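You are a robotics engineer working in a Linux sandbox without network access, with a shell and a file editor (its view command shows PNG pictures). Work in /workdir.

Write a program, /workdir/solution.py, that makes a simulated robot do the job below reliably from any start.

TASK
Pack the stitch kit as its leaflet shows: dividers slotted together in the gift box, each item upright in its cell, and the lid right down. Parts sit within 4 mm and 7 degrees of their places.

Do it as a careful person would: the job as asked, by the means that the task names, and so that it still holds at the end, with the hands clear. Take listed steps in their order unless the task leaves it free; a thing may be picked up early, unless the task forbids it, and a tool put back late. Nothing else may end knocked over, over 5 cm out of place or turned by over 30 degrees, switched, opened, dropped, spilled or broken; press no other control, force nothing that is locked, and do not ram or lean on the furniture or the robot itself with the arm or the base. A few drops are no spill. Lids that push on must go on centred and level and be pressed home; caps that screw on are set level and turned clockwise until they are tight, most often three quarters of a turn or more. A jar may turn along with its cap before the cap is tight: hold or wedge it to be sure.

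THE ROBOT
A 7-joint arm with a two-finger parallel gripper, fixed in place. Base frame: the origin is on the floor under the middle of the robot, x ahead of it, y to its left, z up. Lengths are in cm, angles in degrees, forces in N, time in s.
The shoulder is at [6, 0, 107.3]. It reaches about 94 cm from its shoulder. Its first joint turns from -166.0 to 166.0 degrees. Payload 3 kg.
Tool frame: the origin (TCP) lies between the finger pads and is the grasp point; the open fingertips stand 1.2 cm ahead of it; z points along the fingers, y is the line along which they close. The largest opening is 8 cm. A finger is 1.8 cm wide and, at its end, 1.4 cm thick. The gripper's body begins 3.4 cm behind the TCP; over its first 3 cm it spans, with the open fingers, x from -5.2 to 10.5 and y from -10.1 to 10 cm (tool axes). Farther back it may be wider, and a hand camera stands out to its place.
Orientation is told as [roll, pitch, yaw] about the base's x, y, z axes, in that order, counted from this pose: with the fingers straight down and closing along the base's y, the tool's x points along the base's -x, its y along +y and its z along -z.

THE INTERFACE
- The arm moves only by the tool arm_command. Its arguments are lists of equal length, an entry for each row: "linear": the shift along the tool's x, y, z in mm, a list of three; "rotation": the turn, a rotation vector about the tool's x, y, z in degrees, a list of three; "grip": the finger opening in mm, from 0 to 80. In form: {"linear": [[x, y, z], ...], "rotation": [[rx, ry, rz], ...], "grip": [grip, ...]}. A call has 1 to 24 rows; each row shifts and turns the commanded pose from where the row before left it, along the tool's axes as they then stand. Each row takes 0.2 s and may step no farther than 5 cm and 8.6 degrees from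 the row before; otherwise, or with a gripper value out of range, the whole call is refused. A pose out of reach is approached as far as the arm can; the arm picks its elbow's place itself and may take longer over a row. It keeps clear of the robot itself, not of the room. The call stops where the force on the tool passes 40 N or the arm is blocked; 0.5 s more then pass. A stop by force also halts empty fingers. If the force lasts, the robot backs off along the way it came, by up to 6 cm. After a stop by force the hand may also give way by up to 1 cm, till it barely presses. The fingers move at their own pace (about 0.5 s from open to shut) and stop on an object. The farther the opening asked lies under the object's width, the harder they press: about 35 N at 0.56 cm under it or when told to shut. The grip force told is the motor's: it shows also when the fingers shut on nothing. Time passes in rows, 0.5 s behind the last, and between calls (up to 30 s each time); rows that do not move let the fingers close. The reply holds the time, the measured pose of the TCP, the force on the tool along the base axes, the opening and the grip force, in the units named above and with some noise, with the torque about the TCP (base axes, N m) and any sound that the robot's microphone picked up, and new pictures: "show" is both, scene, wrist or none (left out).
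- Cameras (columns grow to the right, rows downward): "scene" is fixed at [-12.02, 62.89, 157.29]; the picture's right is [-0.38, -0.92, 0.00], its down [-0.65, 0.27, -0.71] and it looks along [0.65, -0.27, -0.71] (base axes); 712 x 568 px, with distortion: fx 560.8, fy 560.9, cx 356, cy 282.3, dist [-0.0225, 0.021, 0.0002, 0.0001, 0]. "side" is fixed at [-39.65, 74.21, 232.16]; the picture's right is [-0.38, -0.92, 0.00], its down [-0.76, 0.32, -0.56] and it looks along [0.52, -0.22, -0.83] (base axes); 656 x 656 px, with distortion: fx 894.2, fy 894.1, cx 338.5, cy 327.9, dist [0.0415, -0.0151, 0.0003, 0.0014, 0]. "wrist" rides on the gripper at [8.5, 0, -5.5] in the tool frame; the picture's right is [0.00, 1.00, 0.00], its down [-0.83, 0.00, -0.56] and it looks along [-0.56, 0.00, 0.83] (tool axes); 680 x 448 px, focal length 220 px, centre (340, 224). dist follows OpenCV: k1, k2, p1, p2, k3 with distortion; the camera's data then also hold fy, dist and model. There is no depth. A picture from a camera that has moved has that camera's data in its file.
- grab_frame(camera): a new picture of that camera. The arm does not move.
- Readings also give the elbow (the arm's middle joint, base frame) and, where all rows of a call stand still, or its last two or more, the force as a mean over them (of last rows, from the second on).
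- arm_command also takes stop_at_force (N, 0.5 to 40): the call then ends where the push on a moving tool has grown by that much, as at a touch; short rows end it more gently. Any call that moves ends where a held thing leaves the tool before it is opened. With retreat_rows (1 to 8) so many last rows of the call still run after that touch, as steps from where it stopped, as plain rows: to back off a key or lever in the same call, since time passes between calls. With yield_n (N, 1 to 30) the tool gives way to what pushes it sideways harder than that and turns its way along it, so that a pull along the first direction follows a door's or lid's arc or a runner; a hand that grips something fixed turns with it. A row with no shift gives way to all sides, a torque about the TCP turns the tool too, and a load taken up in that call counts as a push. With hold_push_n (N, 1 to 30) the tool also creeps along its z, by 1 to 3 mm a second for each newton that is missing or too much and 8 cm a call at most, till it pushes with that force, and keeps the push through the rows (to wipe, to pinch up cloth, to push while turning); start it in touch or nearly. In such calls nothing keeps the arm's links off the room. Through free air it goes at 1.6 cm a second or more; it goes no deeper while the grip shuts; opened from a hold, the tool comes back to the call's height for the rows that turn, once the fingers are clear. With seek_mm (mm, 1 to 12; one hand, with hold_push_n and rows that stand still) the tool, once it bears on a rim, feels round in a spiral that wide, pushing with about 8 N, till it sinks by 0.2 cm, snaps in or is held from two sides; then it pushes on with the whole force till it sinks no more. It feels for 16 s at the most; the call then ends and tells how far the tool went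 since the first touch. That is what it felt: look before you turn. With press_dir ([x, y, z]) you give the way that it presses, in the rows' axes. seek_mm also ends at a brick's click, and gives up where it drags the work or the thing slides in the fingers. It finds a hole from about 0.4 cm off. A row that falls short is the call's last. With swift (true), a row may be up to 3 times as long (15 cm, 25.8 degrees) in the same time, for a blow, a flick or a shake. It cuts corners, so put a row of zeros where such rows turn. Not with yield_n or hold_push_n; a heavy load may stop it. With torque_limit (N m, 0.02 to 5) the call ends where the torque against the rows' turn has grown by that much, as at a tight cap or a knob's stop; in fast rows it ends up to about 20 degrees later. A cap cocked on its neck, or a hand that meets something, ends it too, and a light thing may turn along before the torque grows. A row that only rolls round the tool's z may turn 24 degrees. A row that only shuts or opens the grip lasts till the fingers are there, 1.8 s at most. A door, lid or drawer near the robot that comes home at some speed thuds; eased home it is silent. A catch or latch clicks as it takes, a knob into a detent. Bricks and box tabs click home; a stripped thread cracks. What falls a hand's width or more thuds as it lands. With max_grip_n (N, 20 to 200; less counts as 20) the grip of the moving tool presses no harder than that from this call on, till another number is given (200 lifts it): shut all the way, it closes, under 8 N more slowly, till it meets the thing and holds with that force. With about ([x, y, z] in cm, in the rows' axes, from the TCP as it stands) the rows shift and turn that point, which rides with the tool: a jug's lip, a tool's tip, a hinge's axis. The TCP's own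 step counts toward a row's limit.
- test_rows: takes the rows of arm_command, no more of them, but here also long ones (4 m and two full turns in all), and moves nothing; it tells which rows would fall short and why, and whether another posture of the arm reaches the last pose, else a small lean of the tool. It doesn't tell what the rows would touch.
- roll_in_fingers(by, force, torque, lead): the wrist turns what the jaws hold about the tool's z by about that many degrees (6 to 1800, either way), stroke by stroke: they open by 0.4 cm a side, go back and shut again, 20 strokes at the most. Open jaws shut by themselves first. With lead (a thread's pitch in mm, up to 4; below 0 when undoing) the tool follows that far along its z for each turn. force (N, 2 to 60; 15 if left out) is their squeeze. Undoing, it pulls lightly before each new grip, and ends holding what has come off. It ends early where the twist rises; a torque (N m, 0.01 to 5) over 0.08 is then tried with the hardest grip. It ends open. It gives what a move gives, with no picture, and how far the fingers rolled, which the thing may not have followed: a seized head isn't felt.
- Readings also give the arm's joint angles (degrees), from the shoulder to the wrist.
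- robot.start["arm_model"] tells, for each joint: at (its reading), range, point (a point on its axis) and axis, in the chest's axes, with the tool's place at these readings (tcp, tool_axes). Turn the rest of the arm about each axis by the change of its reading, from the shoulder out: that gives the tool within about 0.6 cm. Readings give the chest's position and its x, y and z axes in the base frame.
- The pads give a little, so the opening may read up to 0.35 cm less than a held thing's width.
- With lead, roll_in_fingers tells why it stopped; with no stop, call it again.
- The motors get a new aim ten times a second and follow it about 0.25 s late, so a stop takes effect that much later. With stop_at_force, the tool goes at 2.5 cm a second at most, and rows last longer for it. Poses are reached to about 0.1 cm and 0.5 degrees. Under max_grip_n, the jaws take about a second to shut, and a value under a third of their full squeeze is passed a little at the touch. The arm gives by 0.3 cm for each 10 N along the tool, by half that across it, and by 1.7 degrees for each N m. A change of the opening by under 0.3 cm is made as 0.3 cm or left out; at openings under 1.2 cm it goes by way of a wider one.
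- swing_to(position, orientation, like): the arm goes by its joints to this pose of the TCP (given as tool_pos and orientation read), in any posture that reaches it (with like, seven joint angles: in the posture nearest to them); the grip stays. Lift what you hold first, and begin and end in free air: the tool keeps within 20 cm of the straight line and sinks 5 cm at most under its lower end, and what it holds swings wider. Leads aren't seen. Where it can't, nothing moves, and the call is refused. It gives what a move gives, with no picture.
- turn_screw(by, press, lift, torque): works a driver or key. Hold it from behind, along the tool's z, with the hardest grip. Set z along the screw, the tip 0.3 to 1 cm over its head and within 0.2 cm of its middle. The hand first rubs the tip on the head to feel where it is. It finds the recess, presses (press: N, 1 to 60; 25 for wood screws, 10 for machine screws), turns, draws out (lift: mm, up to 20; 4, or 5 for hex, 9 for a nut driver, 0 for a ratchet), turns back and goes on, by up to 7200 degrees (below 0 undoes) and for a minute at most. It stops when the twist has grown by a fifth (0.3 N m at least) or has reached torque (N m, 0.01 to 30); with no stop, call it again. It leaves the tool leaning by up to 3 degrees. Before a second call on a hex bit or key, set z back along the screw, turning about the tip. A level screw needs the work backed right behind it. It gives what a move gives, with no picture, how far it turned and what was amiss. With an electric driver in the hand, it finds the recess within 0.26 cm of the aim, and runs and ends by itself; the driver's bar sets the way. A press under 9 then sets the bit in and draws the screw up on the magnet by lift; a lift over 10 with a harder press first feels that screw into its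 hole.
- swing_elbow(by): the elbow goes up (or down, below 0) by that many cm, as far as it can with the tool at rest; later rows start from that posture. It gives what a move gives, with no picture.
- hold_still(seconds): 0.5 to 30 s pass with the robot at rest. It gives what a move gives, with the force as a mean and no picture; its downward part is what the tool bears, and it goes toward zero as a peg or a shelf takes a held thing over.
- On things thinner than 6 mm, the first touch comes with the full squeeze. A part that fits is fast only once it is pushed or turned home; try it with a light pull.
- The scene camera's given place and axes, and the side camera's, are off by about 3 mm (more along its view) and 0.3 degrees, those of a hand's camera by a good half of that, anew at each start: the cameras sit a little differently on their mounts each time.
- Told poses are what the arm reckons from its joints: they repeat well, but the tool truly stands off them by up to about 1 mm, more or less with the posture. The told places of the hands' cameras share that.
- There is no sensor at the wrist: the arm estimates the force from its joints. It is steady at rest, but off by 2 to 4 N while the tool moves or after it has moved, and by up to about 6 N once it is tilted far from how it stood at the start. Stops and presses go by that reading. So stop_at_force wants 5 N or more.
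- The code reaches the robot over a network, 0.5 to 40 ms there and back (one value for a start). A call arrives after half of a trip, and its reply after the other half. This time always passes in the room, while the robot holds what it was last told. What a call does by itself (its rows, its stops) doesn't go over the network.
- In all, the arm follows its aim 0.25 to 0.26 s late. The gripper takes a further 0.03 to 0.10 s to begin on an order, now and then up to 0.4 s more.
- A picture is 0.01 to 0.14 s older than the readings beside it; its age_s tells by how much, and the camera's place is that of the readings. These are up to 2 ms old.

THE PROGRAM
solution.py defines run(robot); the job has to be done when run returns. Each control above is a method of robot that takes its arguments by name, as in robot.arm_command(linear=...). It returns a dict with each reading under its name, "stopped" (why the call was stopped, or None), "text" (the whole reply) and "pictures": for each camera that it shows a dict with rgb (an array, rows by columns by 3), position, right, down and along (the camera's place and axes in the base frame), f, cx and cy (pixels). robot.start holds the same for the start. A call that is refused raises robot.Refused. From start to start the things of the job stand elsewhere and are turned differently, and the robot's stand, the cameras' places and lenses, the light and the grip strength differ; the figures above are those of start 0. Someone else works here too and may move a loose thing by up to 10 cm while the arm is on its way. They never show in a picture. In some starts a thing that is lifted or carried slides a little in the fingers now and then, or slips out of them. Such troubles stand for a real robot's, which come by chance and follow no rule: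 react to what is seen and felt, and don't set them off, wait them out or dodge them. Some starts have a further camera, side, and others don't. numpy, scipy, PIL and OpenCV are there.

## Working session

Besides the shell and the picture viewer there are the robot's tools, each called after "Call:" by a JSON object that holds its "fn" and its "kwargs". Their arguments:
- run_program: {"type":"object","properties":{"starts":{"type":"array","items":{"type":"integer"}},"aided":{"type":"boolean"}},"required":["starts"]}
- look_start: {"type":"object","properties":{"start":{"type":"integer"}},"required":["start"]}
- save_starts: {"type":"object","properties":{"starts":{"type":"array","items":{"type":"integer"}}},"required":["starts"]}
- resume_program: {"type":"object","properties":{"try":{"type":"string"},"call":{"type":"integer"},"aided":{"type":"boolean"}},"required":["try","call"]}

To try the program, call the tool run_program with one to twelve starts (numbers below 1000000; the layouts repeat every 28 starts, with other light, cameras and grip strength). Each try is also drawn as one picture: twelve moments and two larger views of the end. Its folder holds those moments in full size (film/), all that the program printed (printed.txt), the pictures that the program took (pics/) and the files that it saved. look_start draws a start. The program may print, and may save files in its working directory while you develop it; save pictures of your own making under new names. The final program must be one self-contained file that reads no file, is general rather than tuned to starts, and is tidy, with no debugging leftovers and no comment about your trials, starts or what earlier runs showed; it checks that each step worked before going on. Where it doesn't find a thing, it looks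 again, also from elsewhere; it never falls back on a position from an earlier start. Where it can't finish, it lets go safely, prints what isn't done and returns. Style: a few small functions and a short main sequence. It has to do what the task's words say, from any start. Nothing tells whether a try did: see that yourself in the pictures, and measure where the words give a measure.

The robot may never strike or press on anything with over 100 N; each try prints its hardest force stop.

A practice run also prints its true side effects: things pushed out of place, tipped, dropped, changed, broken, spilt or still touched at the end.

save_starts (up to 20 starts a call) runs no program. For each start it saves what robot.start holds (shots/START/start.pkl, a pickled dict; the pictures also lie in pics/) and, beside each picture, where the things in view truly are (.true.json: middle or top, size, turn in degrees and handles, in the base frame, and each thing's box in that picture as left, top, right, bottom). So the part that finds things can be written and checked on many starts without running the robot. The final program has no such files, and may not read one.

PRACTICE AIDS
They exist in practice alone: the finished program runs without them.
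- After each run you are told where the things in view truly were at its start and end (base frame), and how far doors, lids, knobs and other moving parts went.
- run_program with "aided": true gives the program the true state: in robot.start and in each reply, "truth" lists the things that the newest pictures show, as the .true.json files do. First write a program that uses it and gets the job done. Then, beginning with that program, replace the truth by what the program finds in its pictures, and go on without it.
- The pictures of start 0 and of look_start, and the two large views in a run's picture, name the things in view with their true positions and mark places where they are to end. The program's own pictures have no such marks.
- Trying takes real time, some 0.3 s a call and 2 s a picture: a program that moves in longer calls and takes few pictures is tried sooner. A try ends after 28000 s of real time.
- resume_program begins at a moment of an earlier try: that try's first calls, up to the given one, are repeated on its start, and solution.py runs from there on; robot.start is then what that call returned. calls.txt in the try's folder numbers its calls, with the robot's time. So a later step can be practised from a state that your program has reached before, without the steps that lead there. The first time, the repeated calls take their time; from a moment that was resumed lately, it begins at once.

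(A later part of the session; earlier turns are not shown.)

```bash
cd /workdir; cat src/50_arm.py src/60_moves.py
```

```text
# ---------------------------------------------------------------- the arm

DOWN = turn(Y, 180)
CAMERA_MOUNT = shift(8.5, 0, -5.5) @ turn(Y, -34.22) @ turn(Z, 90)
TIP = 1.2    # the fingertips stand this far ahead of the TCP
FINGER_HULLS = [corners((-0.9, 0.9), (0, 1.4), (-0.55, 1.0)),
                np.vstack([corners((-0.9, 0.9), (0.8, 1.4), [-0.55]), corners((-1.05, 1.05), (1.0, 2.65), [-2.3])]),
                corners((-1.05, 1.05), (0, 2.65), (-3.5, -2.3))]
PALM_HULL = corners((-2, 2), (-10.2, 10.2), (-5, -3.4))
FINGER = np.vstack([corners(span(-0.9, 0.9, 0.3), span(0, 1.4, 0.28), [TIP]),
                    *(corners(span(-x, x, 0.6), (y - 1.4, y), [z]) for x, y, z in (
                        (0.9, 1.4, 0.6), (0.9, 1.4, 0), (0.9, 1.4, -0.55), (0.95, 1.7, -1), (1, 2, -1.4),
                        (1, 2.3, -1.85), (1.05, 2.65, -2.3), (1.05, 2.65, -3)))])
# the rest of the hand as balls: x, y, z and radius
BALLS = np.vstack([np.insert(points, 3, radius, axis=1) for points, radius in (
    (corners((-1.2, 1.2), span(-9.4, 9.4, 1.2), [-4.4]), 1.1), (corners([0], span(-7.5, 7.5, 2.5), [-7.5]), 3.2),
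    (corners((-4.6, -3), span(-3, 3, 1.5), [-4.7]), 0.8), (corners((6, 8, 9.8), (-1.6, 0, 1.6), [-4.8]), 0.8),
    (corners([10], (-1, 1), [-6.5]), 1.5), (corners([0], [0], span(-27, -11, 4)), 5.8))])
WRIST_RADIUS = 7


def hand_points(opening):
    """The hand as balls in the tool frame: their middles and radii."""
    finger = FINGER + opening / 2 * Y
    return np.vstack([finger, finger * (1, -1, 1), BALLS[:, :3]]), np.concatenate([np.zeros(2 * len(finger)), BALLS[:, 3]])


def hand_pose(point, yaw, lean=(0, 0, 0)):
    """The tool pointing down with the camera looking along yaw, then leant by a rotation vector."""
    return shift(*point) @ turn(lean) @ turn(Z, yaw) @ DOWN


def yaw_and_lean(pose):
    """The inverse of hand_pose, with the yaw in the range over which the wrist turns."""
    lean = swing(-Z, pose[:3, 2])
    middle = heading(spot(pose) - SHOULDER) + 45
    yaw = heading((inv(lean) @ pose @ DOWN)[:3, 0])
    return (yaw - middle + 180) % 360 - 180 + middle, rotation_vector(lean)


def wrist_of(poses):
    """Where the wrist joint is: behind the tool, and beside its axis towards the shoulder."""
    axis = poses[..., :3, 2]
    behind = spot(poses) - 20.7 * axis
    inward = SHOULDER - behind
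    return behind + 8.8 * unit(inward - (inward * axis).sum(-1, keepdims=True) * axis)


def in_reach(poses):
    """Whether the arm need not stretch fully, nor turn its last joint to the end."""
    axis, across = poses[..., :3, 2], poses[..., :3, 0]
    looking = across[..., 2:] * axis / (axis[..., 2:] - 1.001) - across
    twist = (heading(looking.T) - heading((wrist_of(poses) - SHOULDER).T) - 45 + 180) % 360 - 180
    return (norm(wrist_of(poses) - SHOULDER, axis=-1) < 70.7) & (np.abs(twist) < 138) & (axis[..., 2] < -0.4)


def path_between(start, goal, step):
    """Poses from start to goal, near enough to each other for one row each."""
    a, b = (np.hstack([spot(pose), *yaw_and_lean(pose)]) for pose in (start, goal))
    count = int(max(norm((b - a)[:3]) / step, (abs(b[3] - a[3]) + norm((b - a)[4:])) / 8.2)) + 1
    return [hand_pose(p[:3], p[3], p[4:]) for p in np.linspace(a, b, count + 1)[1:]]


def backed(hand, distance):
    """The hand drawn back upward, along its pads."""
    return shift(*distance * unit(Z - hand[2, 1] * hand[:3, 1])) @ hand


class Arm:
    """Moves the tool to poses in the base frame and takes calibrated wrist pictures."""

    def __init__(self, robot):
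        self.robot, self.grip, self.mount, self.gains = robot, 8.0, CAMERA_MOUNT, None
        self.read(robot.start)
        self.aim = self.pose
        self.bias = spot(self.pose - told_camera(robot.start["pictures"]["wrist"]) @ inv(CAMERA_MOUNT))

    def read(self, reply):
        self.reply, self.width = reply, reply["gripper_width"]
        self.pose = shift(*reply["tool_pos"])
        self.pose[:3, :3] = Rotation.from_euler("xyz", reply["orientation"], degrees=True).as_matrix() @ DOWN[:3, :3]

    def move(self, *goals, grip=None, step=4.5, rest=0, show="none", **options):
        """Go through the goals; returns whether the last was reached without a stop."""
        self.grip = self.grip if grip is None else float(np.clip(grip, 0, 8))
        poses = [self.aim]
        for goal in goals:
            poses += path_between(poses[-1], goal, step)
        rows = [inv(a) @ b for a, b in zip(poses, poses[1:])] + [np.eye(4)] * rest
        for first in range(0, len(rows), 24):
            chunk = rows[first:first + 24]
            self.read(self.robot.arm_command(
                linear=[(10 * spot(row)).tolist() for row in chunk],
                rotation=[rotation_vector(row).tolist() for row in chunk], grip=[10 * self.grip] * len(chunk),
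                show=show if first + 24 >= len(rows) else "none", **options))
            if self.reply["stopped"] or any(key.startswith("out of reach") for key in self.reply):
                self.aim = self.pose
                return False
        self.aim = poses[-1]
        return True

        self.move(grip=opening, rest=3)

    def trim(self, goal, step=1.0, **options):
        """Go to a goal nearby, making up for half of what the tool stands off its aim; the rest is passing friction."""
        off = inv(self.aim) @ self.pose
        self.aim = self.aim @ shift(*spot(off) / 2) @ turn(rotation_vector(off), 0.5)
        return self.move(goal, step=step, rest=2, **options)

    def touch(self, goal, force=8, heights=(0,)):
        """Go slowly to some heights over a goal in turn and stop at a touch; returns how far the tool is above it."""
        for height in heights:
            if not self.trim(shift(z=height) @ goal, 0.4, stop_at_force=force):
                break
        return self.pose[2, 3] - goal[2, 3]

    def look(self, *goals, grip=None):
        """Go through the goals, come to rest and take a wrist picture."""
        self.move(*goals, grip=grip, rest=2, show="wrist")
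        if "wrist" not in (self.reply.get("pictures") or {}):
            self.move(rest=1, show="wrist")
        picture = self.reply["pictures"]["wrist"]
        self.pose = shift(*self.bias) @ told_camera(picture) @ inv(CAMERA_MOUNT)
        view = View(picture, self.pose @ self.mount, self.gains)
        fingers = [(hull + self.width / 2 * Y) * (1, side, 1) for hull in FINGER_HULLS for side in (-1, 1)]
        for hull in [PALM_HULL, *fingers]:
            view.free[view.covered(apply(self.pose, hull), 4)] = 0
        return view

    def calibrate(self):
        """Find how the camera sits on the hand from where the open pads show; returns whether they showed well."""
        self.move(grip=8, rest=3, show="wrist")
        view = View(self.reply["pictures"]["wrist"], CAMERA_MOUNT)
        score, seen_at = fit([view], Pads(self.width), np.eye(4), (0.3, 0.3, 0.3, 0.1, 0.1, 0.15), (12, 9, 6, 4, 3, 2, 2))
        note("calibrated", score, pv(seen_at))
        self.mount = inv(seen_at) @ CAMERA_MOUNT
        return score > 0.85


# ---------------------------------------------------------------- looking, carrying and taking hold

SURVEY = [(-36, -3, 20), (-30, -13, 10), (-15, -3, 20), (2, -3, 20), (13, -11, 10), (25, -3, 20)]    # over the mat: x, y, lean
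PLAY = 0.8    # how much wider than a thing the fingers open
IN_FINGERS = np.array([0.3, 0.02, 0.3, 0.1, 4, 0.1])


class Hold(NamedTuple):
    """A way to take a part: the hand's pose in the part's frame, and the part's width there."""
    grip: np.ndarray
    width: float


def grip_at(point, slant=0):
    """The hand in a part's frame: at a point, closing along y, its camera raised by a slant about y."""
    return shift(*point) @ turn(Y, slant) @ DOWN


class Worker:
    """The arm at the bench. load is the part in the fingers, and hold how it is held."""

    def __init__(self, robot):
        self.arm, self.bench = Arm(robot), Bench()
        self.load = self.hold = self.taken_from = None
        self.blocked = []

    def room(self, hands, opening, *but):
        """For each hand pose, its least distance from the things; far below zero if it is out of reach or blocked."""
        room, usable = np.full(len(hands), -99.0), in_reach(hands)
        for blocked in self.blocked[-3:]:
            usable &= (norm(spot(hands - blocked), axis=1) > 0.4) | (np.abs(hands[:, :3, 1] @ blocked[:3, 1]) < 0.95)
        points, radii = hand_points(min(opening, 8))
        points = np.concatenate([apply(hands[usable], points), wrist_of(hands[usable])[:, None]], axis=1)
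        room[usable] = (self.bench.clearance(points, self.load, *but) - [*radii, WRIST_RADIUS]).min(1)
        return room

    def first_free(self, hands, opening, margin, *but):
        """The index of the first of some hand poses that leaves a margin, or None."""
        for first in range(0, len(hands), 40):
            free = self.room(hands[first:first + 40], opening, *but) > margin
            if free.any():
                return first + free.argmax()
        return None

    def raised(self, hand):
        """The hand pose, lifted till the hand and its load clear the box."""
        points, radii = hand_points(self.arm.grip)
        lowest = min(apply(hand, points)[:, 2] - radii)
        for hull in self.load.hulls() if self.load else ():
            lowest = min(lowest, *apply(hand @ inv(self.hold.grip), hull)[:, 2])
        return shift(z=max(0, self.bench.box.pose[2, 3] + 1.5 - lowest)) @ hand

    def route(self, goal):
        """Poses that lead to a goal: clear of the leaflet, and with an item round the box rather than over it."""
        def cost(route):
            hands = np.array([hand for a, b in zip(route, route[1:]) for hand in path_between(a, b, 2)])
            room = self.room(hands[::2], self.arm.grip)
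            over_box = self.bench.in_box(spot(hands), 2).sum() * isinstance(self.load, Item)
            return len(hands) + 6 * over_box - 100 * room[room > -99].min(initial=1) + 5 * (room == -99).sum()

        start, end, box = self.raised(self.arm.aim), self.raised(goal), self.bench.box.pose
        first, last = local(box, spot(start))[0], local(box, spot(end))[0]
        ways = [[], [(first, -18)], [(last, -18)], [(first, -18), (last, -18)]]
        if isinstance(self.load, Item):
            ways += [[*corner, (last, y)] for x in (-14, 14) for y in (-9, 9) for corner in ([], [(x, y)], [(x, -y), (x, y)])]
        routes = [[start, *(shift(*(box @ (x, y, 0, 1) - end[:, 3])[:2]) @ end for x, y in way), end] for way in ways]
        return min(routes, key=cost) + [goal]

    def look(self, hand):
        view = self.arm.look(*self.route(hand), grip=None if self.load else 8)
        return view.without([self.carried()] if self.holding() else [])

    def look_down(self, point, height, lean=0):
        """A picture from above a point, or from as near there as the hand can get."""
        ahead, inward = heading(self.bench.box.pose[:3, 1]), unit((SHOULDER - point) * (1, 1, 0))
        turns = np.array([turn(Z, ahead + yaw) @ turn(Y, lean - less) @ DOWN @ shift(*-spot(CAMERA_MOUNT))
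                          for less in (0, 15) for yaw in (0, 45, -45, 90, -80, 135, 170)])
        hands = placed(point + height * Z + np.outer((2, 5, 8, 13, 20), inward), turns)
        index = self.first_free(hands, 8, 1)
        if index is None:
            raise Unfinished("the camera cannot be brought over the bench")
        return self.look(hands[index])

    def survey_views(self, aside=(0, 0)):
        """Pictures of the whole bench."""
        bench = self.bench
        frame = bench.box.pose if bench.mat.pose is None else bench.mat.pose @ shift(z=Box.height)
        return [self.look_down(spot(frame @ shift(x, y) @ shift(*aside)), 23, lean) for x, y, lean in SURVEY]

    def look_for(self, part):
        """Survey the bench, from other places each time, till a part is found; take in what else has moved."""
        bench = self.bench
        if len(bench.packed) == 1:    # alone, the long divider is easily knocked over
            bench.packed.clear()
        for aside in ((4, -3), (-5, -6), (0, 4)):
            views = self.survey_views(aside)
            seen = bench.follow(views, bench.box)
            bench.survey(views, [other for other in bench.parts if other not in (*bench.packed, self.load)])
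            if part.pose is not None and (seen or part is not bench.box):
                return
        raise Unfinished(f"the {part.name} cannot be found")

    def measure(self, part, plan):
        """Look at a part from where it will be taken, till it is where it was thought to be; returns the plan's hold."""
        for _ in range(6):
            if part.pose is None:
                self.look_for(part)
            before, hold = part.pose, plan(self, part)
            views = [self.look(backed(part.pose @ hold.grip, 6))] if hold else []
            if not views or self.bench.confirm(views, part)[0] < 0.9 * SURE:
                views.append(self.look_down(spot(before), 14))
            hold = self.bench.follow(views, part) and plan(self, part)
            if not hold:
                part.pose = None
            elif norm(spot(part.pose - before)) < 0.8:
                return hold
        raise Unfinished(f"the fingers cannot get at the {part.name}")

    def take(self, part, plan):
        """Take hold of a part in the way that a plan gives, and lift it; returns whether that worked."""
        arm, hold = self.arm, self.measure(part, plan)
        hand, opening = part.pose @ hold.grip, hold.width + PLAY
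        near = norm(spot(backed(hand, 6) - arm.aim)) < 1.5 and norm(rotation_vector(inv(hand) @ arm.aim)) < 12
        arm.move(*([] if near else self.route(backed(hand, 6))), backed(hand, 4.5), grip=opening, rest=2)
        short = arm.touch(hand, 10)
        note("take", part.name, short, pv(hold.grip @ DOWN), pv(hand))
        if short < 0.35:
            return self.lift(part, hold)
        self.blocked.append(hand)
        self.withdraw(opening)
        return False

    def lift(self, part, hold):
        """Shut the fingers on a part and lift it; returns whether they hold it."""
        arm, pose = self.arm, part.pose
        arm.set_grip(0)
        miss = inv(pose @ hold.grip) @ arm.pose
        miss = shift(miss[0, 3], 0, miss[2, 3]) @ turn(Y, rotation_vector(miss)[1])
        self.load, self.hold, self.taken_from, self.blocked = part, Hold(hold.grip @ miss, hold.width), pose, []
        note("closed", self.arm.width)
        if not self.holding():
            part.pose = pose
            self.withdraw(hold.width + PLAY)
            return False
        arm.move(shift(z=3.5) @ arm.aim, step=1.2)
        return self.holding()

    def withdraw(self, opening):
        """Open the fingers and draw them off."""
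        self.arm.set_grip(opening)
        self.arm.move(backed(self.arm.aim, 3), step=1)

    def holding(self):
        """Whether the load is between the fingers; if it is not, it has to be looked for."""
        least = 0.1 if isinstance(self.load, Divider) else self.load and self.hold.width - 0.7
        if self.load and not least < self.arm.width < self.hold.width + 0.2:
            note("LOST", self.load.name)
            self.load.pose = self.load = None
        return self.load is not None

    def carried(self):
        self.load.pose = self.arm.pose @ inv(self.hold.grip)
        return self.load

    def gauge(self, view):
        """Measure how the load sits in the fingers. An item has slid only if that fits the picture clearly better."""
        part, pose, least = self.load, self.carried().pose, FOUND
        if isinstance(part, Item):
            least = 1.4 * fit([view], part, pose, IN_FINGERS / 6)[0]
            score, pose = refit([view], part, climb([view], part, pose[None], IN_FINGERS)[0], IN_FINGERS)
        elif isinstance(part, Divider):
            score, pose = fit([view], part, pose, (0.3, 0.05, 0.05, 0, 0.5, 0.5), (9, 6, 4, 3, 2, 2))
        else:
            starts = pose @ np.array([turn(axis, angle) for axis in (X, Y) for angle in (0, -4, 4)])
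            starts[3] = climb([view], part, pose[None], ASKEW)[0]
            score, pose = best(fit([view], part, start, ASKEW / 2, (*wide, 6, 4, 3, 2, 2))
                               for start in starts for wide in ((), (24, 16, 12, 9)))
        note("held", part.name, least, score, pv(inv(part.pose) @ pose), "SLID" if score > least and isinstance(part, Item) else "")
        if score > least:
            self.hold = Hold(inv(pose) @ self.arm.pose, self.hold.width)

    def look_with_load(self, *goals):
        """A picture at the last of some hand poses, without the load; None if the load has slipped out."""
        view = self.arm.look(*goals)
        if not self.holding():
            return None
        self.gauge(view)
        return view.without([self.carried()])

    def box_unmoved(self, view, slack):
        """Measure the box in a picture; returns whether it is where it was thought to be."""
        box, before = self.bench.box, self.bench.box.pose
        seen = view is not None and self.bench.follow([view], box)
        return seen and norm(apply(box.pose - before, corners(*np.outer((10, 3, 0), (-1, 1)))), axis=1).max() < slack

    def bring(self, place):
        """Carry the load to the hand pose by the box that place gives; returns whether it is still held."""
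        for attempt in range(6):
            if attempt in (2, 4):
                self.look_for(self.bench.box)
            if self.box_unmoved(self.look_with_load(*self.route(place())), 0.7) or not self.load:
                return self.load is not None
        raise Unfinished("the box cannot be seen well")

    def let_go(self, extra):
        """Open the fingers by a little and draw them off; the part is taken to be where it was held."""
        self.carried()
        self.load = None
        self.withdraw(self.arm.width + extra)

    def put_down(self, poses=np.zeros((0, 4, 4))):
        """Set the load down at the first of some poses that leaves the hand room, or else where it came from.

        Returns whether it got to one of the poses.
        """
        index = self.first_free(poses @ self.hold.grip, self.hold.width + 1.5, 0.3, self.bench.mat)
        pose = self.taken_from if index is None else poses[index]
        if self.look_with_load(*self.route(shift(z=3) @ pose @ self.hold.grip)) is None:
            return False
        short = self.arm.touch(pose @ self.hold.grip, 6, (1.3, -0.2))
        note("put down", self.load.name, short, index, pv(pose))
        self.let_go(1.2)
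        return index is not None
```

```bash
cd /workdir; cat src/70_job.py
```

```text
# ---------------------------------------------------------------- the steps of the job

SLANTS = (0, -8, 8, -16, 16)
END_FOR_END = yaws(180, 360)
PUSHING = hand_pose((0, -0.9, TIP - Mat.thickness), 90)    # the fingertips on the table, with their sides at the mat's edge


def look_round(worker):
    """Find the box in the room's cameras, then everything on the bench in the wrist camera."""
    arm, bench = worker.arm, worker.bench
    room_views = ([View(arm.robot.grab_frame(camera="scene")["pictures"]["scene"])] for _ in range(2))
    own_views = ([arm.look(turn(Z, yaw) @ hand_pose((50, 0, 118), 0))] for yaw in (45, 0, -45, 90))
    if not any(bench.spot_box(views, 80 * Z, 100, [0]) for views in itertools.chain(room_views, own_views)):
        raise Unfinished("the box cannot be found")
    for x in (0, -12, 12):
        arm.move(bench.box.pose @ hand_pose((x, -8, 17), 90, (-20, 0, 0)))
        if arm.calibrate():
            break
    views = worker.survey_views()
    if not bench.spot_box(views, spot(bench.box.pose), 12.5, (-3, 0, 3)):
        raise Unfinished("the box cannot be found")
    beside_box = apply(bench.box.pose, corners((-22, -19, -16, 16), span(-12, 10, 2), [-Box.height]))
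    arm.gains = grey_gains(np.concatenate([view.colours_at(beside_box) for view in views]))
    for view in views:
        view.balance(arm.gains)
    bench.spot_furniture(views)
    note("box", pv(bench.box.pose), "mat", pv(inv(bench.box.pose) @ bench.mat.pose), bench.mat.half, "leaflet", pv(inv(bench.box.pose) @ bench.leaflet.pose), arm.gains)
    bench.survey(views, bench.dividers)
    bench.stands = [Stand(divider) for divider in bench.dividers if divider.pose is not None]
    bench.survey(views, bench.parts)


def inspect(worker, part, slack):
    """Look down at a part's seat and measure the part there; returns its pose in the seat's frame, or None."""
    bench, views = worker.bench, []
    for y in (3 * isinstance(part, Divider), -6):
        views.append(worker.look_down(spot(bench.box.pose @ shift(*spot(part.seat) + y * Y)), 14))
        bench.follow(views, bench.box)
        score, pose = refit(bench.apart(views, part), part, bench.seat(part), slack)
        if score > SURE:
            break
    else:
        score, pose = best([(score, pose), bench.find(bench.apart(views, part), part)], 1.15)
    note("inspect", part.name, score, pv(inv(bench.seat(part)) @ pose))
    if score < FOUND:
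        part.pose = None
        return None
    bench.update(part, pose)
    return inv(bench.seat(part)) @ part.pose


def seats_within_reach(worker, part, hold):
    """The seat of a divider or the lid, either way round, if the hand can bring it there."""
    seats = worker.bench.seat(part) @ END_FOR_END
    rooms = worker.room(seats @ hold.grip, hold.width + 1, part)
    return seats[(rooms > 0) & in_reach(seats @ turn(Z, 22 * isinstance(part, Divider)) @ hold.grip)]


def hand_at_seat(worker, offset):
    """The hand pose that holds the divider or lid at an offset from its seat."""
    seats = seats_within_reach(worker, worker.load, worker.hold)
    if not len(seats):
        raise Unfinished("the box is out of reach")
    return seats[0] @ offset @ worker.hold.grip


def first_hold(worker, part, options, margin, *but):
    """Of some grips and widths, the first that leaves the hand a margin, at whichever end of the part leaves more."""
    for grip, width in options:
        grips = END_FOR_END @ grip
        rooms = worker.room(part.pose @ grips, width + PLAY, *but)
        if rooms.max() > margin and len(seats_within_reach(worker, part, Hold(grip, width))):
            return Hold(grips[rooms.argmax()], width)
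    return None


def divider_plan(worker, divider):
    """The long divider is held in the middle, a short one beside its slot; failing that, it is pinched as it lies."""
    offsets = (0, 2.6, -2.6) if divider.half_length > 6 else (2.6, -2.6)
    options = [(grip_at((offset, 0, 1.3), slant), divider.thickness) for slant in SLANTS for offset in offsets]
    if tilt_of(divider.pose) < 45 and (hold := first_hold(worker, divider, options, 0.1, divider)):
        return hold
    level = levelling(divider.pose)
    _, half_width, half_height = apply(inv(level), divider.hulls()[0]).max(0)
    tips = -half_height if half_height < 1 else half_height - 1.6
    grips = np.array([level @ end @ grip_at((offset, 0, tips + TIP + abs(slant) / 70), slant)
                      for slant in (0, -12, 12, -24, 24) for offset in (0, 1, -1, 2, -2, 3, -3, 4, -4)
                      for end in END_FOR_END])
    index = worker.first_free(shift(z=0.3) @ divider.pose @ grips, 2 * half_width + 0.1 + PLAY, 0.1, divider)
    note("pinch", index, half_width)
    return None if index is None else Hold(grips[index], 2 * half_width + 0.1)


def slide(worker, part, point, way):
    """Slide a part along, with the shut fingertips pressed on a point of its top."""
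    arm = worker.arm
    hands = shift(*point + TIP * Z) @ turn(Z, heading(worker.bench.box.pose[:3, 1])) @ yaws(90, 360) @ DOWN
    rooms = np.minimum(*(worker.room(shift(*offset) @ hands, 0, part) for offset in (0 * way, way)))
    hand = hands[np.argmax(np.minimum(rooms, 0.4))]
    arm.move(*worker.route(shift(z=3) @ hand), grip=0, rest=2)
    if arm.touch(shift(z=-0.3) @ hand, 6) < 0.6:
        arm.move(rest=3, hold_push_n=7)
        arm.trim(shift(*way + 0.1 * unit(way)) @ arm.pose, 0.15, hold_push_n=7)
        note("slid", way, arm.reply["ft_force"], arm.reply["tool_pos"])
    arm.trim(shift(z=4) @ arm.pose)


def draw_clear(worker, divider):
    """Slide a fallen divider that lies too close to something to where the fingers can get at it."""
    bench, pose = worker.bench, divider.pose
    body = apply(pose, corners(span(-divider.half_length, divider.half_length, 0.5), [0], span(-1.5, 1.5, 0.5)))
    for length, yaw in itertools.product((2, 3.5, 5), (90, -90, 0, 180, 45, -45, 135, -135)):
        way = length * turn(Z, heading(pose[:3, 0]) + yaw)[:3, 0]
        divider.pose = shift(*way) @ pose
        swept = body + np.linspace(0.3 * way, way, 6)[:, None] + 0.2 * Z
        if bench.clearance(swept, divider).min() > 0 and divider_plan(worker, divider):
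            slide(worker, divider, spot(pose) + 0.15 * Z, way)
            return
    divider.pose = None


def set_aside(worker):
    """Put the held divider down by the mat's edge; returns the frame of that edge, or None.

    Held by its edges, it comes to slope down from the mat, top inward. Held by its faces, it is stood on the mat,
    or left to topple if it is upside down.
    """
    bench, divider = worker.bench, worker.load
    rest = inv(levelling(worker.taken_from))
    rest = END_FOR_END[int(rest[1, 2] < 0)] @ rest
    if worker.arm.width > 1:
        rest = shift(0, -0.6, -apply(rest, divider.hulls()[0])[:, 2].min()) @ rest
    else:
        rest = shift(0, 1.5, 1.5) @ turn(X, -15 * (rest[2, 2] < 0)) @ rest
    edges = np.array([side @ shift(x) for side, half in bench.mat.sides()[::2]
                      for x in sorted(span(divider.half_length - half, half - divider.half_length, 2), key=abs)])
    body = corners(span(-divider.half_length, divider.half_length, 1), span(-4, 2, 2), [1])
    edges = edges[bench.clearance(apply(edges, body), divider, bench.mat).min(1) > 1.3]
    edges = edges[worker.room(edges @ PUSHING, 6, bench.mat) > 0.3]
    if worker.put_down(edges @ rest):
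        return edges[norm(spot(edges - divider.pose), axis=1).argmin()]
    return None


def stand_up(worker, divider, edge):
    """If a divider slopes down from the mat's edge, push its foot in till it stands against that edge."""
    arm, bench = worker.arm, worker.bench
    divider.pose = edge @ shift(0, -0.6, -0.1) @ turn(X, -66)
    if not bench.follow([worker.look_down(spot(divider.pose), 14)], divider):
        return
    slope = inv(edge) @ divider.pose
    note("slope", pv(slope), tilt_of(slope))
    if slope[1, 2] < 0.5 or slope[2, 2] < 0.25:
        return
    edge = edge @ shift(slope[0, 3])
    start = edge @ shift(y=slope[1, 3] - 1.7) @ PUSHING
    arm.move(*worker.route(shift(z=1.5) @ start), grip=6, rest=2)
    raised = shift(z=arm.touch(start, 6, [-0.2]) + 0.15)
    arm.trim(raised @ start)
    arm.move(raised @ edge @ shift(y=-0.1) @ PUSHING, step=0.2, stop_at_force=7)
    note("pushed", raised[2, 3], pv(inv(edge) @ arm.pose), arm.reply["ft_force"])
    arm.move(raised @ start, shift(z=4) @ start, step=0.5)
    divider.pose = edge @ shift(0, -0.15, 1.5 - Mat.thickness)


def slot_in(worker):
    """Lower the held divider askew between the walls, square it, and push it down; returns whether it got there."""
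    def hand(height, yaw=0):
        return hand_at_seat(worker, shift(z=height) @ turn(Z, yaw))

    def long_stands(view):
        """Measure the long divider under a short one; if it has fallen over, it has to be packed again."""
        if crossing and bench.follow([view], long) and tilt_of(long.pose) > 20:
            bench.packed.remove(long)
        return not crossing or long in bench.packed

    arm, bench, divider, long = worker.arm, worker.bench, worker.load, worker.bench.dividers[0]
    crossing = divider is not long
    entered, stages = (3.8, (3.2, 2.5, 1.8, 1.1, -0.2)) if crossing else (2.6, (1.3, 0.5, -0.2))
    if not worker.bring(lambda: hand(5.4, 22)) or arm.touch(hand(entered, 22)) > 0.25:
        return False
    view = worker.look_with_load(hand(entered), hand(entered - 0.25))
    if not (worker.box_unmoved(view, 1) and long_stands(view)):
        return False
    aside = crossing * np.clip(local(long.pose, spot(bench.seat(divider)))[1], -0.25, 0.25)
    goal = shift(*-aside * long.pose[:3, 1]) @ hand(0)
    left = arm.touch(goal, 8, stages)
    if 0.25 < left < 1.5:
        left = arm.touch(goal, 18, [-0.2])
    note("slot", left, aside, pv(inv(goal) @ arm.pose))
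    if len(bench.packed) == 1 and not ((view := worker.look_with_load()) and long_stands(view)):
        return False
    return left < 0.4


def place_divider(worker, divider):
    arm, bench = worker.arm, worker.bench
    if not divider_plan(worker, divider):
        if bench.follow([worker.look_down(spot(divider.pose), 14)], divider) and not divider_plan(worker, divider):
            draw_clear(worker, divider)
            return
    if not worker.take(divider, divider_plan):
        return
    if worker.hold.width == divider.thickness and (bench.packed or divider is bench.dividers[0]) and slot_in(worker):
        worker.let_go(1.0)
    elif worker.holding():
        arm.move(shift(z=4) @ arm.aim, step=1)
        by_edges, edge = arm.width > 1, set_aside(worker)
        if by_edges and edge is not None:
            stand_up(worker, divider, edge)


def divider_seated(worker, divider):
    error = inspect(worker, divider, (0.2, 0.2, 0.1, 1, 0.5, 2.5))
    return error is not None and norm(spot(error)) < 0.35 and tilt_of(error) < 5 and abs(error[1, 0]) < 0.07


def release_pose(worker, item, grip):
    """The lowest hand pose over an item's seat at which the fingers can open.

    None unless the item is held by just its top, as the fingers cannot follow it into its cell.
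    """
    if apply(grip, FINGER)[:, 2].min() < item.half_height - 1.25 or grip[2, 2] > -0.95:
        return None
    turns = np.array([turn(Z, yaw - heading(grip[:3, 1])) for yaw in (180, 90, 270, 0)])
    hands = worker.bench.seat(item) @ placed(np.outer(span(0.1, 3, 0.1), Z), turns) @ grip
    index = worker.first_free(hands, item.thickness + 0.8, 0.25, item)
    return None if index is None else hands[index]


def standing_tilt(item, grip):
    """How nearly upright an item that is held so can be set down before the hand meets the ground."""
    points, radii = hand_points(item.thickness + 1.5)
    away = turn(Z, heading(grip[:3, 2]) + 180)
    for tilt in (0, 6, 12, 18, 24):
        pose = item.resting(-tilt) @ inv(away)
        if min(apply(pose @ grip, points)[:, 2] - radii) > 0.35:
            return tilt, pose
    return None, None


def item_grips(worker, item):
    """Pairs of cost and grip: by the top, or else so that the item can be stood on the mat, or at least moved."""
    tilt, small = tilt_of(item.pose), item.radius < 1
    for slant in SLANTS[:1 if small else None] if tilt < 4 else ():
        grip = grip_at((0, 0, item.half_height + TIP - (0.95 if small else 0.7)), slant)
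        if release_pose(worker, item, grip) is not None:
            yield abs(slant) / 4, grip
    for slant, rise, back in itertools.product(range(-132, 133, 6), (0, 0.5, 1), (0, 0.5, 1)):
        grip = grip_at((0, 0, rise * (item.half_height - 0.4)), slant) @ shift(z=-back)
        if abs(abs(slant) - tilt) < 60:
            left = standing_tilt(item, grip)[0]
            yield 10 + (60 + abs(abs(slant) - 90) if left is None else left + abs(slant) / 6) + 3 * (rise + back), grip


def item_plan(worker, item):
    """The grip of least cost that leaves room for the fingers, turned about the item's axis as suits best."""
    spins = yaws(180 if tilt_of(item.pose) > 45 else 15, 360)
    least, spin, hold = np.inf, np.eye(4), None
    for cost, grip in sorted(item_grips(worker, item), key=lambda option: option[0]):
        if cost < least:
            hands = item.pose @ spins @ grip
            rooms = worker.room(hands, item.thickness + PLAY, item)
            index = np.argmax(np.minimum(rooms, 0.6) - 0.05 * hands[:, :2, 0] @ unit(spot(item.pose) - SHOULDER)[:2])
            cost += 40 * max(0.25 - rooms[index], 0)
            if rooms[index] > 0 and cost < least:
                least, spin, hold = cost, spins[index], Hold(grip, item.thickness)
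    note("plan", item.name, least)
    item.pose = item.pose @ spin
    return hold


def park(worker):
    """Stand the held item on a free spot of the mat; if the grip does not allow that, lay it there."""
    bench, item = worker.bench, worker.load
    tilt, pose = standing_tilt(item, worker.hold.grip)
    if tilt is None:
        pose = item.resting(item.lying) @ turn(Z, 180 - heading(worker.hold.grip[:3, 2] * (-1, -1, 1)))
    points = bench.grid(2, -6)
    free = np.minimum(bench.clearance(points + 1.5 * Z, item, bench.mat), 8) * ~bench.in_box(points)
    points = points[np.argsort(np.abs(norm(points - SHOULDER, axis=1) - 66) / 10 - free)[:20:2]]
    hand_yaw = yaw_and_lean(pose @ worker.hold.grip)[0]
    ahead = heading(SHOULDER - points[0]) if tilt is None else heading(points[0] - SHOULDER) - hand_yaw
    turns = np.array([turn(Z, ahead + yaw) for yaw in (0, 30, -30, 60, -60, 90, -90, 130, 170)])
    if worker.put_down(placed(points, turns @ pose)):
        rest = item.resting(item.lying if tilt is None else 0)
        bench.update(item, shift(*bench.ground(spot(item.pose)[None])[0]) @ turn(Z, heading(item.pose[:3, 2])) @ rest)


def drop_in(worker):
    """Lower the held item into its cell as far as the fingers go, and let it down; returns whether it did."""
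    arm, item = worker.arm, worker.load

    def hand():
        pose = release_pose(worker, item, worker.hold.grip)
        return worker.raised(arm.aim) if pose is None else pose

    if release_pose(worker, item, worker.hold.grip) is None or not worker.bring(lambda: worker.raised(hand())):
        return False
    arm.trim(worker.raised(hand()))
    short = arm.touch(hand())
    note("drop", item.name, short, pv(inv(worker.bench.seat(item)) @ worker.carried().pose))
    if short < 0.4 and release_pose(worker, item, worker.hold.grip) is not None:
        worker.let_go(0.5)
        return True
    arm.move(worker.raised(arm.aim), step=1)
    return False


def place_item(worker, item):
    if worker.take(item, item_plan) and not drop_in(worker) and worker.holding():
        park(worker)


def item_seated(worker, item):
    """Whether an item is seen to stand in its cell; one that is off its seat is slid there."""
    for slack in (0.28, 0.28, 0.32, 1.8):
        error = inspect(worker, item, UPRIGHT)
        if error is None or norm(spot(error)) > 1.8 or tilt_of(error) > 7:
            return False
        if norm(spot(error)) < slack:
            return True
        way = spot(worker.bench.seat(item) - item.pose) * (1, 1, 0)
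        slide(worker, item, spot(item.pose) - 0.5 * way + item.half_height * Z, way)
    return False


def lid_plan(worker, lid):
    """Take the lid by its knot; if it lies too far off for that, lean the hand and take in the near wall too."""
    by_knot = [(grip_at((0, 0, 1.4 + slant / 70), slant), lid.thickness) for slant in (0, 8, 16)]
    by_wall = [(shift(x, -2.66, 1.15) @ turn(X, 15) @ end @ grip_at((0, 0, 0), slant), 7.55)
               for slant in range(0, 33, 8) for x in (0, 0.6, -0.6) for end in END_FOR_END]
    hold = first_hold(worker, lid, by_knot + by_wall, 0.03)
    note("lid plan", hold and pv(hold.grip @ DOWN))
    return hold


def place_lid(worker, lid):
    """Hook one long wall of the lid over the rim, draw it up to the box, level the lid and press it home.

    Past the held lid the box shows only at a slant, so it is measured from above beforehand.
    """
    def hand(y, z, roll=0):
        return hand_at_seat(worker, shift(x, y, z) @ turn(X, roll))

    arm, bench, box = worker.arm, worker.bench, worker.bench.box
    bench.follow([worker.look_down(spot(box.pose), 14)], box)
    from_above, x = box.pose, 0
    if not worker.take(lid, lid_plan):
        return
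    for x in (0, 0.2, -0.2):
        if not worker.bring(lambda: shift(*-15 * box.pose[:3, 1]) @ hand(0, 3.5)):
            return
        if x == 0 and norm(spot(box.pose - from_above)) < 0.6:
            bench.update(box, from_above)
        arm.move(hand(-0.3, 3.5), hand(-0.5, 3, 5), rest=2)
        left = arm.touch(hand(-0.5, 1.5, 5), 10, (1, 0))
        note("hooked", left, arm.reply["ft_force"])
        if left < 0.25:
            arm.move(hand(0.05, 1.5, 5), hand(0.15, 1, 0), step=0.2, stop_at_force=10)
            left = arm.touch(hand(0.15, 0), 10, [-0.5])
            note("lid", left, pv(inv(hand(0.15, 0)) @ arm.pose))
            if left < 0.6:
                left = arm.touch(hand(0.15, 0), 22, [-1.5])
                note("pressed", left)
                worker.let_go(1.2)
                return
        arm.move(shift(z=2.5) @ arm.aim, step=1)
    worker.put_down()


def lid_seated(worker, lid):
    bench = worker.bench
    view = worker.look_down(spot(bench.box.pose @ shift(y=-8)), 16)
    score, lid.pose = best(fit([view], lid, start, ASKEW / 2, (12, 9, 6, 4, 3, 2, 2)) for start in (lid.pose, bench.seat(lid)))
    error = inv(bench.seat(lid)) @ lid.pose
    note("lid on", score, pv(error))
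    return score > FOUND and norm(spot(error)) < 1 and error[2, 3] < 0.3 and tilt_of(error) < 1.5


def next_part(bench, parts):
    """The topmost that lies loose in the box; else the first in the order, and of like ones the nearest."""
    loose = [part for part in parts if part.pose is not None and bench.in_box(spot(part.pose), 1)]
    if loose:
        return max(loose, key=lambda part: part.pose[2, 3])
    return min((part for part in parts if part.name == parts[0].name),
               key=lambda part: 0 if part.pose is None else norm(spot(part.pose - bench.box.pose)))


def pack(worker, parts, place, seated):
    """Place some parts, till each has been seen in its seat."""
    bench, tries = worker.bench, []
    while left := [part for part in parts if part not in bench.packed]:
        part = next_part(bench, left)
        tries.append(part)
        if tries.count(part) > 14:
            raise Unfinished(f"the {part.name} does not go in")
        if part.pose is None:
            worker.look_for(part)
        elif norm(spot(part.pose - bench.seat(part))[:2]) < 1.8 and seated(worker, part):
            bench.packed.append(part)
        elif part.pose is not None:
            place(worker, part)


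def run(robot):
    worker = Worker(robot)
    bench = worker.bench
    try:
        look_round(worker)
        pack(worker, bench.dividers, place_divider, divider_seated)
        pack(worker, bench.items, place_item, item_seated)
        pack(worker, [bench.lid], place_lid, lid_seated)
        print("The kit is packed.")
    except Unfinished as trouble:
        if worker.holding():
            worker.put_down()
        print(f"Not finished, as {trouble}. Not packed:", ", ".join(part.name for part in bench.parts if part not in bench.packed))
    worker.arm.move(shift(z=8) @ worker.arm.aim, grip=8)
```

```bash
cd /workdir; cat dev_tail.py mk.sh xp.sh x_drop.py x_dropper.py x_lid.py summ.py sh.py tb.py edit.py; ls runs | tail -8
```

```text
import pickle as _pk, builtins as _bi
_notes=[]
def note(*a):
    _notes.append(f"[{len(_L.log)-1}] "+" ".join(np.array2string(x,precision=2,suppress_small=True) if isinstance(x,np.ndarray) else f"{x:.2f}" if isinstance(x,(float,np.floating)) else str(x) for x in a))
class _Log:
    def __init__(s,robot):
        s._r=robot; s.start=robot.start; s.Refused=robot.Refused; s.log=[]; s._add('start',{},robot.start)
    def _add(s,n,k,r):
        d={a:b for a,b in r.items() if a!='pictures'}
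        d['pictures']={c:{a:b for a,b in p.items() if a!='rgb'} for c,p in (r.get('pictures') or {}).items()}
        s.log.append((n,k,d))
        if r.get('stopped'): _notes.append(f"[{len(s.log)-1}] STOP {r['stopped']} F={r.get('ft_force')} z={r.get('tool_pos')}")
        for a,b in r.items():
            if a.startswith('out of reach') or 'sound' in a or 'heard' in a: _notes.append(f"[{len(s.log)-1}] {a}: {b}")
    def __getattr__(s,n):
        def f(**k):
            r=getattr(s._r,n)(**k); s._add(n,k,r); return r
        return f
def pv(T): return np.r_[T[:3,3],rotation_vector(T)]
_run=run
def run(robot):
    global _L
    _L=_Log(robot)
    try: _run(_L)
    finally:
        _pk.dump(_L.log,open('log.pkl','wb')); open('notes.txt','w').write("\n".join(_notes)+"\n")
#!/bin/bash
cd /workdir; cat src/*.py > final.py; if [ "$1" = final ]; then sed -e '/^ *note(.*)$/d' final.py > solution.py; else cat final.py dev_tail.py > solution.py; fi
#!/bin/bash
# xp.sh file : solution.py = sources + experiment (which defines run) + logging
cd /workdir; cat src/*.py > final.py; cat final.py $1 dev_tail.py > solution.py

import os,random
class Dropper:
    """practice only: opens the fingers somewhere along a carry"""
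    def __init__(s,robot): s._r=robot; s.start=robot.start; s.Refused=robot.Refused; s.left=None
    def __getattr__(s,n): return getattr(s._r,n)
    def arm_command(s,**k):
        n=len(k['grip'])
        if s.left is not None and k['grip'][0]==0:
            if s.left<n:
                j=s.left; s.left=None; m=min(n,j+2)
                k=dict(linear=k['linear'][:m]+[[0,0,0]]*2,rotation=k['rotation'][:m]+[[0,0,0]]*2,grip=[0]*j+[s.wide]*(m-j+2),show='none')
                s._r.arm_command(**k)
                r=dict(s._r.arm_command(linear=[[0,0,0]]*3,rotation=[[0,0,0]]*3,grip=[0]*3,show='wrist')); r['stopped']='dropped'; note('DROPPED',j); return r
            s.left-=n
        return s._r.arm_command(**k)
def run(robot):
    robot=Dropper(robot); worker = Worker(robot); bench = worker.bench; arm = worker.arm
    look_round(worker)
    rnd=random.Random(int(100*bench.box.pose[0,3])+SEED); done=[]; lift=worker.lift
    def lift2(part,hold):
        ok=lift(part,hold)
        if ok and part not in done and bench.dividers.index(part) in WHICH or ok and -1 in WHICH and not done and part is not bench.dividers[0]:
            done.append(part); robot.left=rnd.randrange(*ROWS); robot.wide=14
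        return ok
    worker.lift=lift2
    try: pack(worker, bench.dividers, place_divider, divider_seated); print("dividers ok")
    except Unfinished as t: print(t)
SEED=0; WHICH=(-1,); ROWS=(0,4)

import os,random
class Dropper:
    """practice only: opens the fingers somewhere along a carry"""
    def __init__(s,robot): s._r=robot; s.start=robot.start; s.Refused=robot.Refused; s.left=None
    def __getattr__(s,n): return getattr(s._r,n)
    def arm_command(s,**k):
        n=len(k['grip'])
        if s.left is not None and k['grip'][0]==0:
            if s.left<n:
                j=s.left; s.left=None; m=min(n,j+2)
                k=dict(linear=k['linear'][:m]+[[0,0,0]]*2,rotation=k['rotation'][:m]+[[0,0,0]]*2,grip=[0]*j+[s.wide]*(m-j+2),show='none')
                s._r.arm_command(**k)
                r=dict(s._r.arm_command(linear=[[0,0,0]]*3,rotation=[[0,0,0]]*3,grip=[0]*3,show='wrist')); r['stopped']='dropped'; note('DROPPED',j); return r
            s.left-=n
        return s._r.arm_command(**k)

def run(robot):
    worker = Worker(robot); bench = worker.bench
    bench.parts = [bench.lid]
    look_round(worker)
    try: pack(worker, [bench.lid], place_lid, lid_seated); print("lid ok")
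    except Unfinished as t: print(t)
import geo,sys,re,numpy as np,glob,os
from solution import *
np.set_printoptions(precision=2,suppress=True,linewidth=160)
def tool(r):
    p=shift(*r['tool_pos']); p[:3,:3]=Rotation.from_euler("xyz",r["orientation"],degrees=True).as_matrix()@DOWN[:3,:3]; return p
def nums(s): return [float(x) for x in re.findall(r'-?\d+\.\d*',s)]
def match(T,name): return [x for x in T if all(w in x['name'] for w in name.split())]
for d in sorted(sum([[os.path.basename(x) for x in glob.glob(f'runs/{a}*')] for a in sys.argv[1:]],[])):
    L=geo.runlog(d); N=open(f'runs/{d}/notes.txt').read().split('\n'); print('==',d,len(L),'calls',open(f'runs/{d}/printed.txt').read().strip()[-300:])
    T0=L[0][2].get('truth'); out=[]
    for n in N:
        m=re.match(r'\[(\d+)\] +(.*)',n)
        if not m: continue
        i,t=int(m[1]),m[2]; v=nums(t); show=False
        if t.startswith('found'):
            name=re.match(r'found ([a-z ]+) ',t)[1]; show=v[0]<.42 or v[-1]>4
            if T0 and i<12 and len(v)>3 and match(T0,name):
                tb=shift(*T0[0]['centre'])@turn(Z,T0[0]['yaw'])@shift(z=2.3)
                x=min(match(T0,name),key=lambda x:norm(local(tb,np.array(x['centre']))-v[1:4])); e=norm(local(tb,np.array(x['centre']))-v[1:4])
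                if e>.6 or abs(x['tilt']-v[-1])>5 or show: show=True; t+=f" ERR {e:.1f} truetilt {x['tilt']}"
        elif t.startswith('follow'): show=v[0]<.3 or norm(v[1:4])>.4
        elif t.startswith('then'): show=v[0]<.3 or norm(v[1:4])>.4
        elif t.startswith('inspect'): show=v[0]<.35 or norm(v[1:4])>.22
        elif t.startswith('take'): show=abs(v[0])>.2 or abs(v[5])>17; t=t[:t.index(']')+1]
        elif t.startswith('held'): show='SLID' in t
        elif t.startswith('slot'): show=v[0]>.35
        elif t.startswith('drop'): show=abs(v[0])>.2 or v[3]>2.9 or norm(v[4:6])>2
        elif t.startswith('plan'): show=not v or v[0]>5
        elif t.startswith('calibrated'): show=v[0]<.9
        elif t.startswith(('box','closed','mat','lid plan','pressed')): show=False
        elif t.startswith('STOP'): show=not any(q.startswith((f'[{i}] slot',f'[{i}] lid ',f'[{i}] pressed',f'[{i}] put down')) for q in N); t=t[:5]+t[13:62]+t[t.index(' F='):]
        else: show=True
        if show: out.append((i,re.sub(r' +',' ',t).replace('-0. ','0 ').replace(' 0. ',' 0 ')))
    last={}; heldat={}
    for i,(n,k,r) in enumerate(L):
        for x in (r.get('truth') or []) if 'tool_pos' in r else []:
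            c=np.array(x['centre']); nm=x['name']
            if 'short' in nm: continue
            l=local(tool(r),c); held=i>12 and r['finger_force']>5 and r['gripper_width']<7 and norm(l)<3.5 and abs(l[1])<.5 and 'box' not in nm
            if held:
                tk=[nums(q) for q in N if ' take ' in q and int(q[1:q.index(']')])<=i][-1]
                g=shift(*tk[1:4])@turn(tk[4:7])@DOWN; e=l-spot(inv(g))
                if norm(e)>.35 and r['gripper_width']>.1: out.append((i,f"  truth: in hand {nm} off {e} tilt {x['tilt']}"))
                heldat[nm]=i
            elif nm in last and heldat.get(nm,-1)<last[nm][1] and norm(c-last[nm][0])>.25 and ('box' in nm or not(last.get('teal gift box') and norm((c-last['teal gift box'][0])[:2])<10.5)): out.append((i,f"  truth: {nm} moved {c-last[nm][0]} tilt {x['tilt']} yaw {x['yaw']}"))
            last[nm]=(c,i)
    for i,t in sorted(out,key=lambda o:o[0]): print(f' [{i}] {t}')
"""sh.py RUN call... : wrist pictures (flipped) at these calls"""
from off import *
import sys,glob,os
d=os.path.basename(glob.glob(f'runs/{sys.argv[1]}*')[0]); L=geo.runlog(d); P=geo.runpics(d)
idx=[i for i,(n,a,r) in enumerate(L) if 'wrist' in r['pictures']]
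ims=[]
for c in sys.argv[2:]:
    i=min(idx,key=lambda i:abs(i-int(c))); im=np.ascontiguousarray(P[idx.index(i)]['rgb'][::-1,::-1,::-1].astype(np.uint8)); cv2.putText(im,str(i),(5,25),0,.8,(0,255,255),2); ims.append(im)
mont(ims,2,'v/a.png')
import geo,sys,numpy as np,glob,os
d=os.path.basename(glob.glob(f'runs/{sys.argv[1]}*')[0]); L=geo.runlog(d); last={}
a,b=(int(sys.argv[3]),int(sys.argv[4])) if len(sys.argv)>3 else (0,999)
for i,(n,k,r) in enumerate(L):
    for j,x in enumerate(r.get('truth') or []):
        if sys.argv[2] in x['name'] and a<=i<=b:
            s=(x['centre'],x['yaw'],x['tilt'])
            if s not in last.get('all',[]): print(i,x['name'],*s,'tool',r.get('tool_pos'),r.get('gripper_width'),r.get('ft_force')); last.setdefault('all',[]).append(s)
def sub(f,a,b,n=1):
    f='/workdir/src/'+[x for x in __import__('os').listdir('/workdir/src') if x.startswith(f)][0]
    s=open(f).read(); assert a in s,(f,a); open(f,'w').write(s.replace(a,b,n))
def between(f,a,b,new):
    f='/workdir/src/'+[x for x in __import__('os').listdir('/workdir/src') if x.startswith(f)][0]
    s=open(f).read(); i=s.index(a); j=s.index(b,i) if b else len(s); open(f,'w').write(s[:i]+new+s[j:])
024_start33
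024_start36
024_start37
024_start40
024_start41
024_start44
024_start46
024_start47
```

```bash
cd /workdir; cat t8.py; cat off.py; ./xp.sh x_lid.py; python -c "import solution"
```

```text
from off import *
import time,sys,multiprocessing as mp
def one(d):
    scores={}
    def note(*a):
        if a[0]=="mat": scores["mat"]=np.array(a[1:])
        if a[0]=='found': scores.setdefault(a[1],[]).append(a[2])
    S.note=note
    V=runviews(d); T=geo.runlog(d)[0][2]['truth']; views=[V[k] for k in list(V)[slice(1,4) if d[:3]=='006' else slice(2,7) if d<'011' else slice(2,8)]]
    t0=time.time(); b=Bench(); tb=tp(T[0])@shift(z=2.3)
    b.spot_box(views,spot(tb)+.7,5,(-3,0,3))
    ring=apply(b.box.pose, corners((-22, -19, -16, 16), span(-12, 10, 2), [-Box.height]))
    g=grey_gains(np.concatenate([v.colours_at(ring) for v in views]))
    for v in views: v.balance(g)
    b.spot_furniture(views)
    b.survey(views,b.dividers); b.stands=[Stand(x) for x in b.dividers if x.pose is not None]; b.survey(views,b.parts)
    o=f"{d} {time.time()-t0:.0f}s box {pv(inv(tb)@b.box.pose)[[0,1,2,5]]} mat {pv(inv(tb)@b.mat.pose)[[0,1,5]]} {b.mat.half} {scores['mat']} "
    out=[]
    for p in [b.lid,*b.dividers,*b.items]:
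        t=[x for x in T if all(w in x['name'] for w in p.name.split())]
        if p.pose is None: out.append(f"{p.name} MISSING"); continue
        s=scores[p.name].pop(0) if "short" in p.name else scores[p.name][-1]; t=min(t,key=lambda x:norm(spot(p.pose)-x['centre'])) if t else None
        e=norm(spot(p.pose)-t['centre']) if t else 0; ti=tilt_of(p.pose)
        if s<.55 or e>.35 or ti>1 or (t and t['tilt']>3): out.append(f"{p.name.split()[0]} {s:.2f} e{e:.1f}"+(f" t{ti:.0f}/{t['tilt'] if t else ''}" if ti>1 or (t and t['tilt']>3) else ''))
    return o+'; '.join(out), draw(views[0],[(p,p.pose) for p in [b.mat,b.box,b.lid,*b.dividers,*b.items] if p.pose is not None],1)
if __name__=='__main__':
    import glob,os
    ds=sorted(sum([[os.path.basename(x) for x in glob.glob(f'runs/{a}*')] for a in sys.argv[1:]],[]))
    with mp.Pool(2) as P: R=P.map(one,ds,1)
    for o,_ in R: print(o)
    mont([r[1] for r in R],2,'v/a.png')
"""dev: offline views of a run"""
import geo,importlib,sys,cv2,numpy as np
import solution as S
from solution import *
from mont import mont
def runviews(d):
    L=geo.runlog(d); P=geo.runpics(d); out={}; k=0; mount=CAMERA_MOUNT
    r0=L[0][2]
    pose0=shift(*r0['tool_pos'])@DOWN; bias=spot(pose0-told_camera(P[0])@inv(CAMERA_MOUNT))
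    cal=False
    for i,(n,a,r) in enumerate(L):
        if 'wrist' not in r['pictures']: continue
        p=P[k]; k+=1
        assert np.allclose(p['position'],r['pictures']['wrist']['position'],atol=.02),(i,k)
        p.update({x:r['pictures']['wrist'][x] for x in ('position','right','down','along')})
        out[i]=(p,r)
    bq=0
    for i,(p,r) in list(out.items())[:6]:
        if r['gripper_width']>7.9:
            q,s=fit([View(p,CAMERA_MOUNT)],Pads(r['gripper_width']),np.eye(4),(0.3,0.3,0.3,0.1,0.1,0.15),(12,9,6,4,3,2,2))
            if q>bq: bq=q; mount=inv(s)@CAMERA_MOUNT
    V={}
    for i,(p,r) in out.items():
        pose=shift(*bias)@told_camera(p)@inv(CAMERA_MOUNT); v=View(p,pose@mount)
        for hull in [PALM_HULL]+[(h+r['gripper_width']/2*Y)*(1,sd,1) for h in FINGER_HULLS for sd in (-1,1)]: v.free[v.covered(apply(pose,hull),4)]=0
        v.tool=pose; v.truth=r.get('truth'); v.width=r['gripper_width']; V[i]=v
    return V
def tp(t): return shift(*t['centre'])@turn(Z,t['yaw'])
def tr(v,name): return [tp(t) for t in v.truth if name in t['name']][0]
def draw(v,things,k=2,crop=None,flip=True):
    im=cv2.resize(v.rgb[...,::-1].astype(np.uint8),None,fx=k,fy=k,interpolation=cv2.INTER_CUBIC); A=[]
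    for part,pose in things:
        P=v.project(apply(pose,part.edges(local(pose,v.eye))[:,0])); A.append(P)
        for p in np.clip(P,-99,2000): cv2.circle(im,tuple(np.round((p+.5)*k-.5).astype(int)),1,(255,0,255),-1)
    if crop:
        P=np.concatenate(A); a=np.maximum(P.min(0)-crop,0)*k; b=(P.max(0)+crop)*k; im=im[int(a[1]):int(b[1]),int(a[0]):int(b[0])]
    return np.ascontiguousarray(im[::-1,::-1] if flip else im)
np.set_printoptions(precision=2,suppress=True,linewidth=160)
def pv(T): return np.r_[T[:3,3],rotation_vector(T)]
def prep(d,idx=None):
    idx=idx or (slice(1,4) if d[:3]=='006' else slice(2,7) if d<'011' else slice(2,8))
    V=runviews(d); T=geo.runlog(d)[0][2]['truth']; views=[V[k] for k in list(V)[idx]]
    b=Bench(); tb=tp(T[0])@shift(z=2.3); b.box.pose=tb
    ring=apply(b.box.pose,corners(span(-25,25,2),span(-14,10,2),[-4.6])); ring=ring[b.box.distance(ring)>3]
    g=grey_gains(np.concatenate([v.colours_at(ring) for v in views]))
    for v in V.values(): v.balance(g)
    b.mat.pose=tb@shift(0,-1.6,-4.6)
    return V,T,views,b
def crop(v,part,pose,col,k=4,m=28):
    c=v.project(spot(pose)).round().astype(int)
    if not(0<c[0]<680 and 0<c[1]<448): return np.zeros((2*m*k,4*m*k,3),np.uint8)
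    im=draw(v,[(part,pose)],k,flip=False); mp=cv2.resize(cv2.cvtColor(np.uint8(255*v.colour(col)*(v.free>0)),cv2.COLOR_GRAY2BGR),None,fx=k,fy=k)
    f=lambda a:cv2.getRectSubPix(a,(2*m*k,2*m*k),tuple((c*k).astype(float)))[::-1,::-1]
    return np.hstack([f(im),f(mp)])
S.note=lambda *a:None
```

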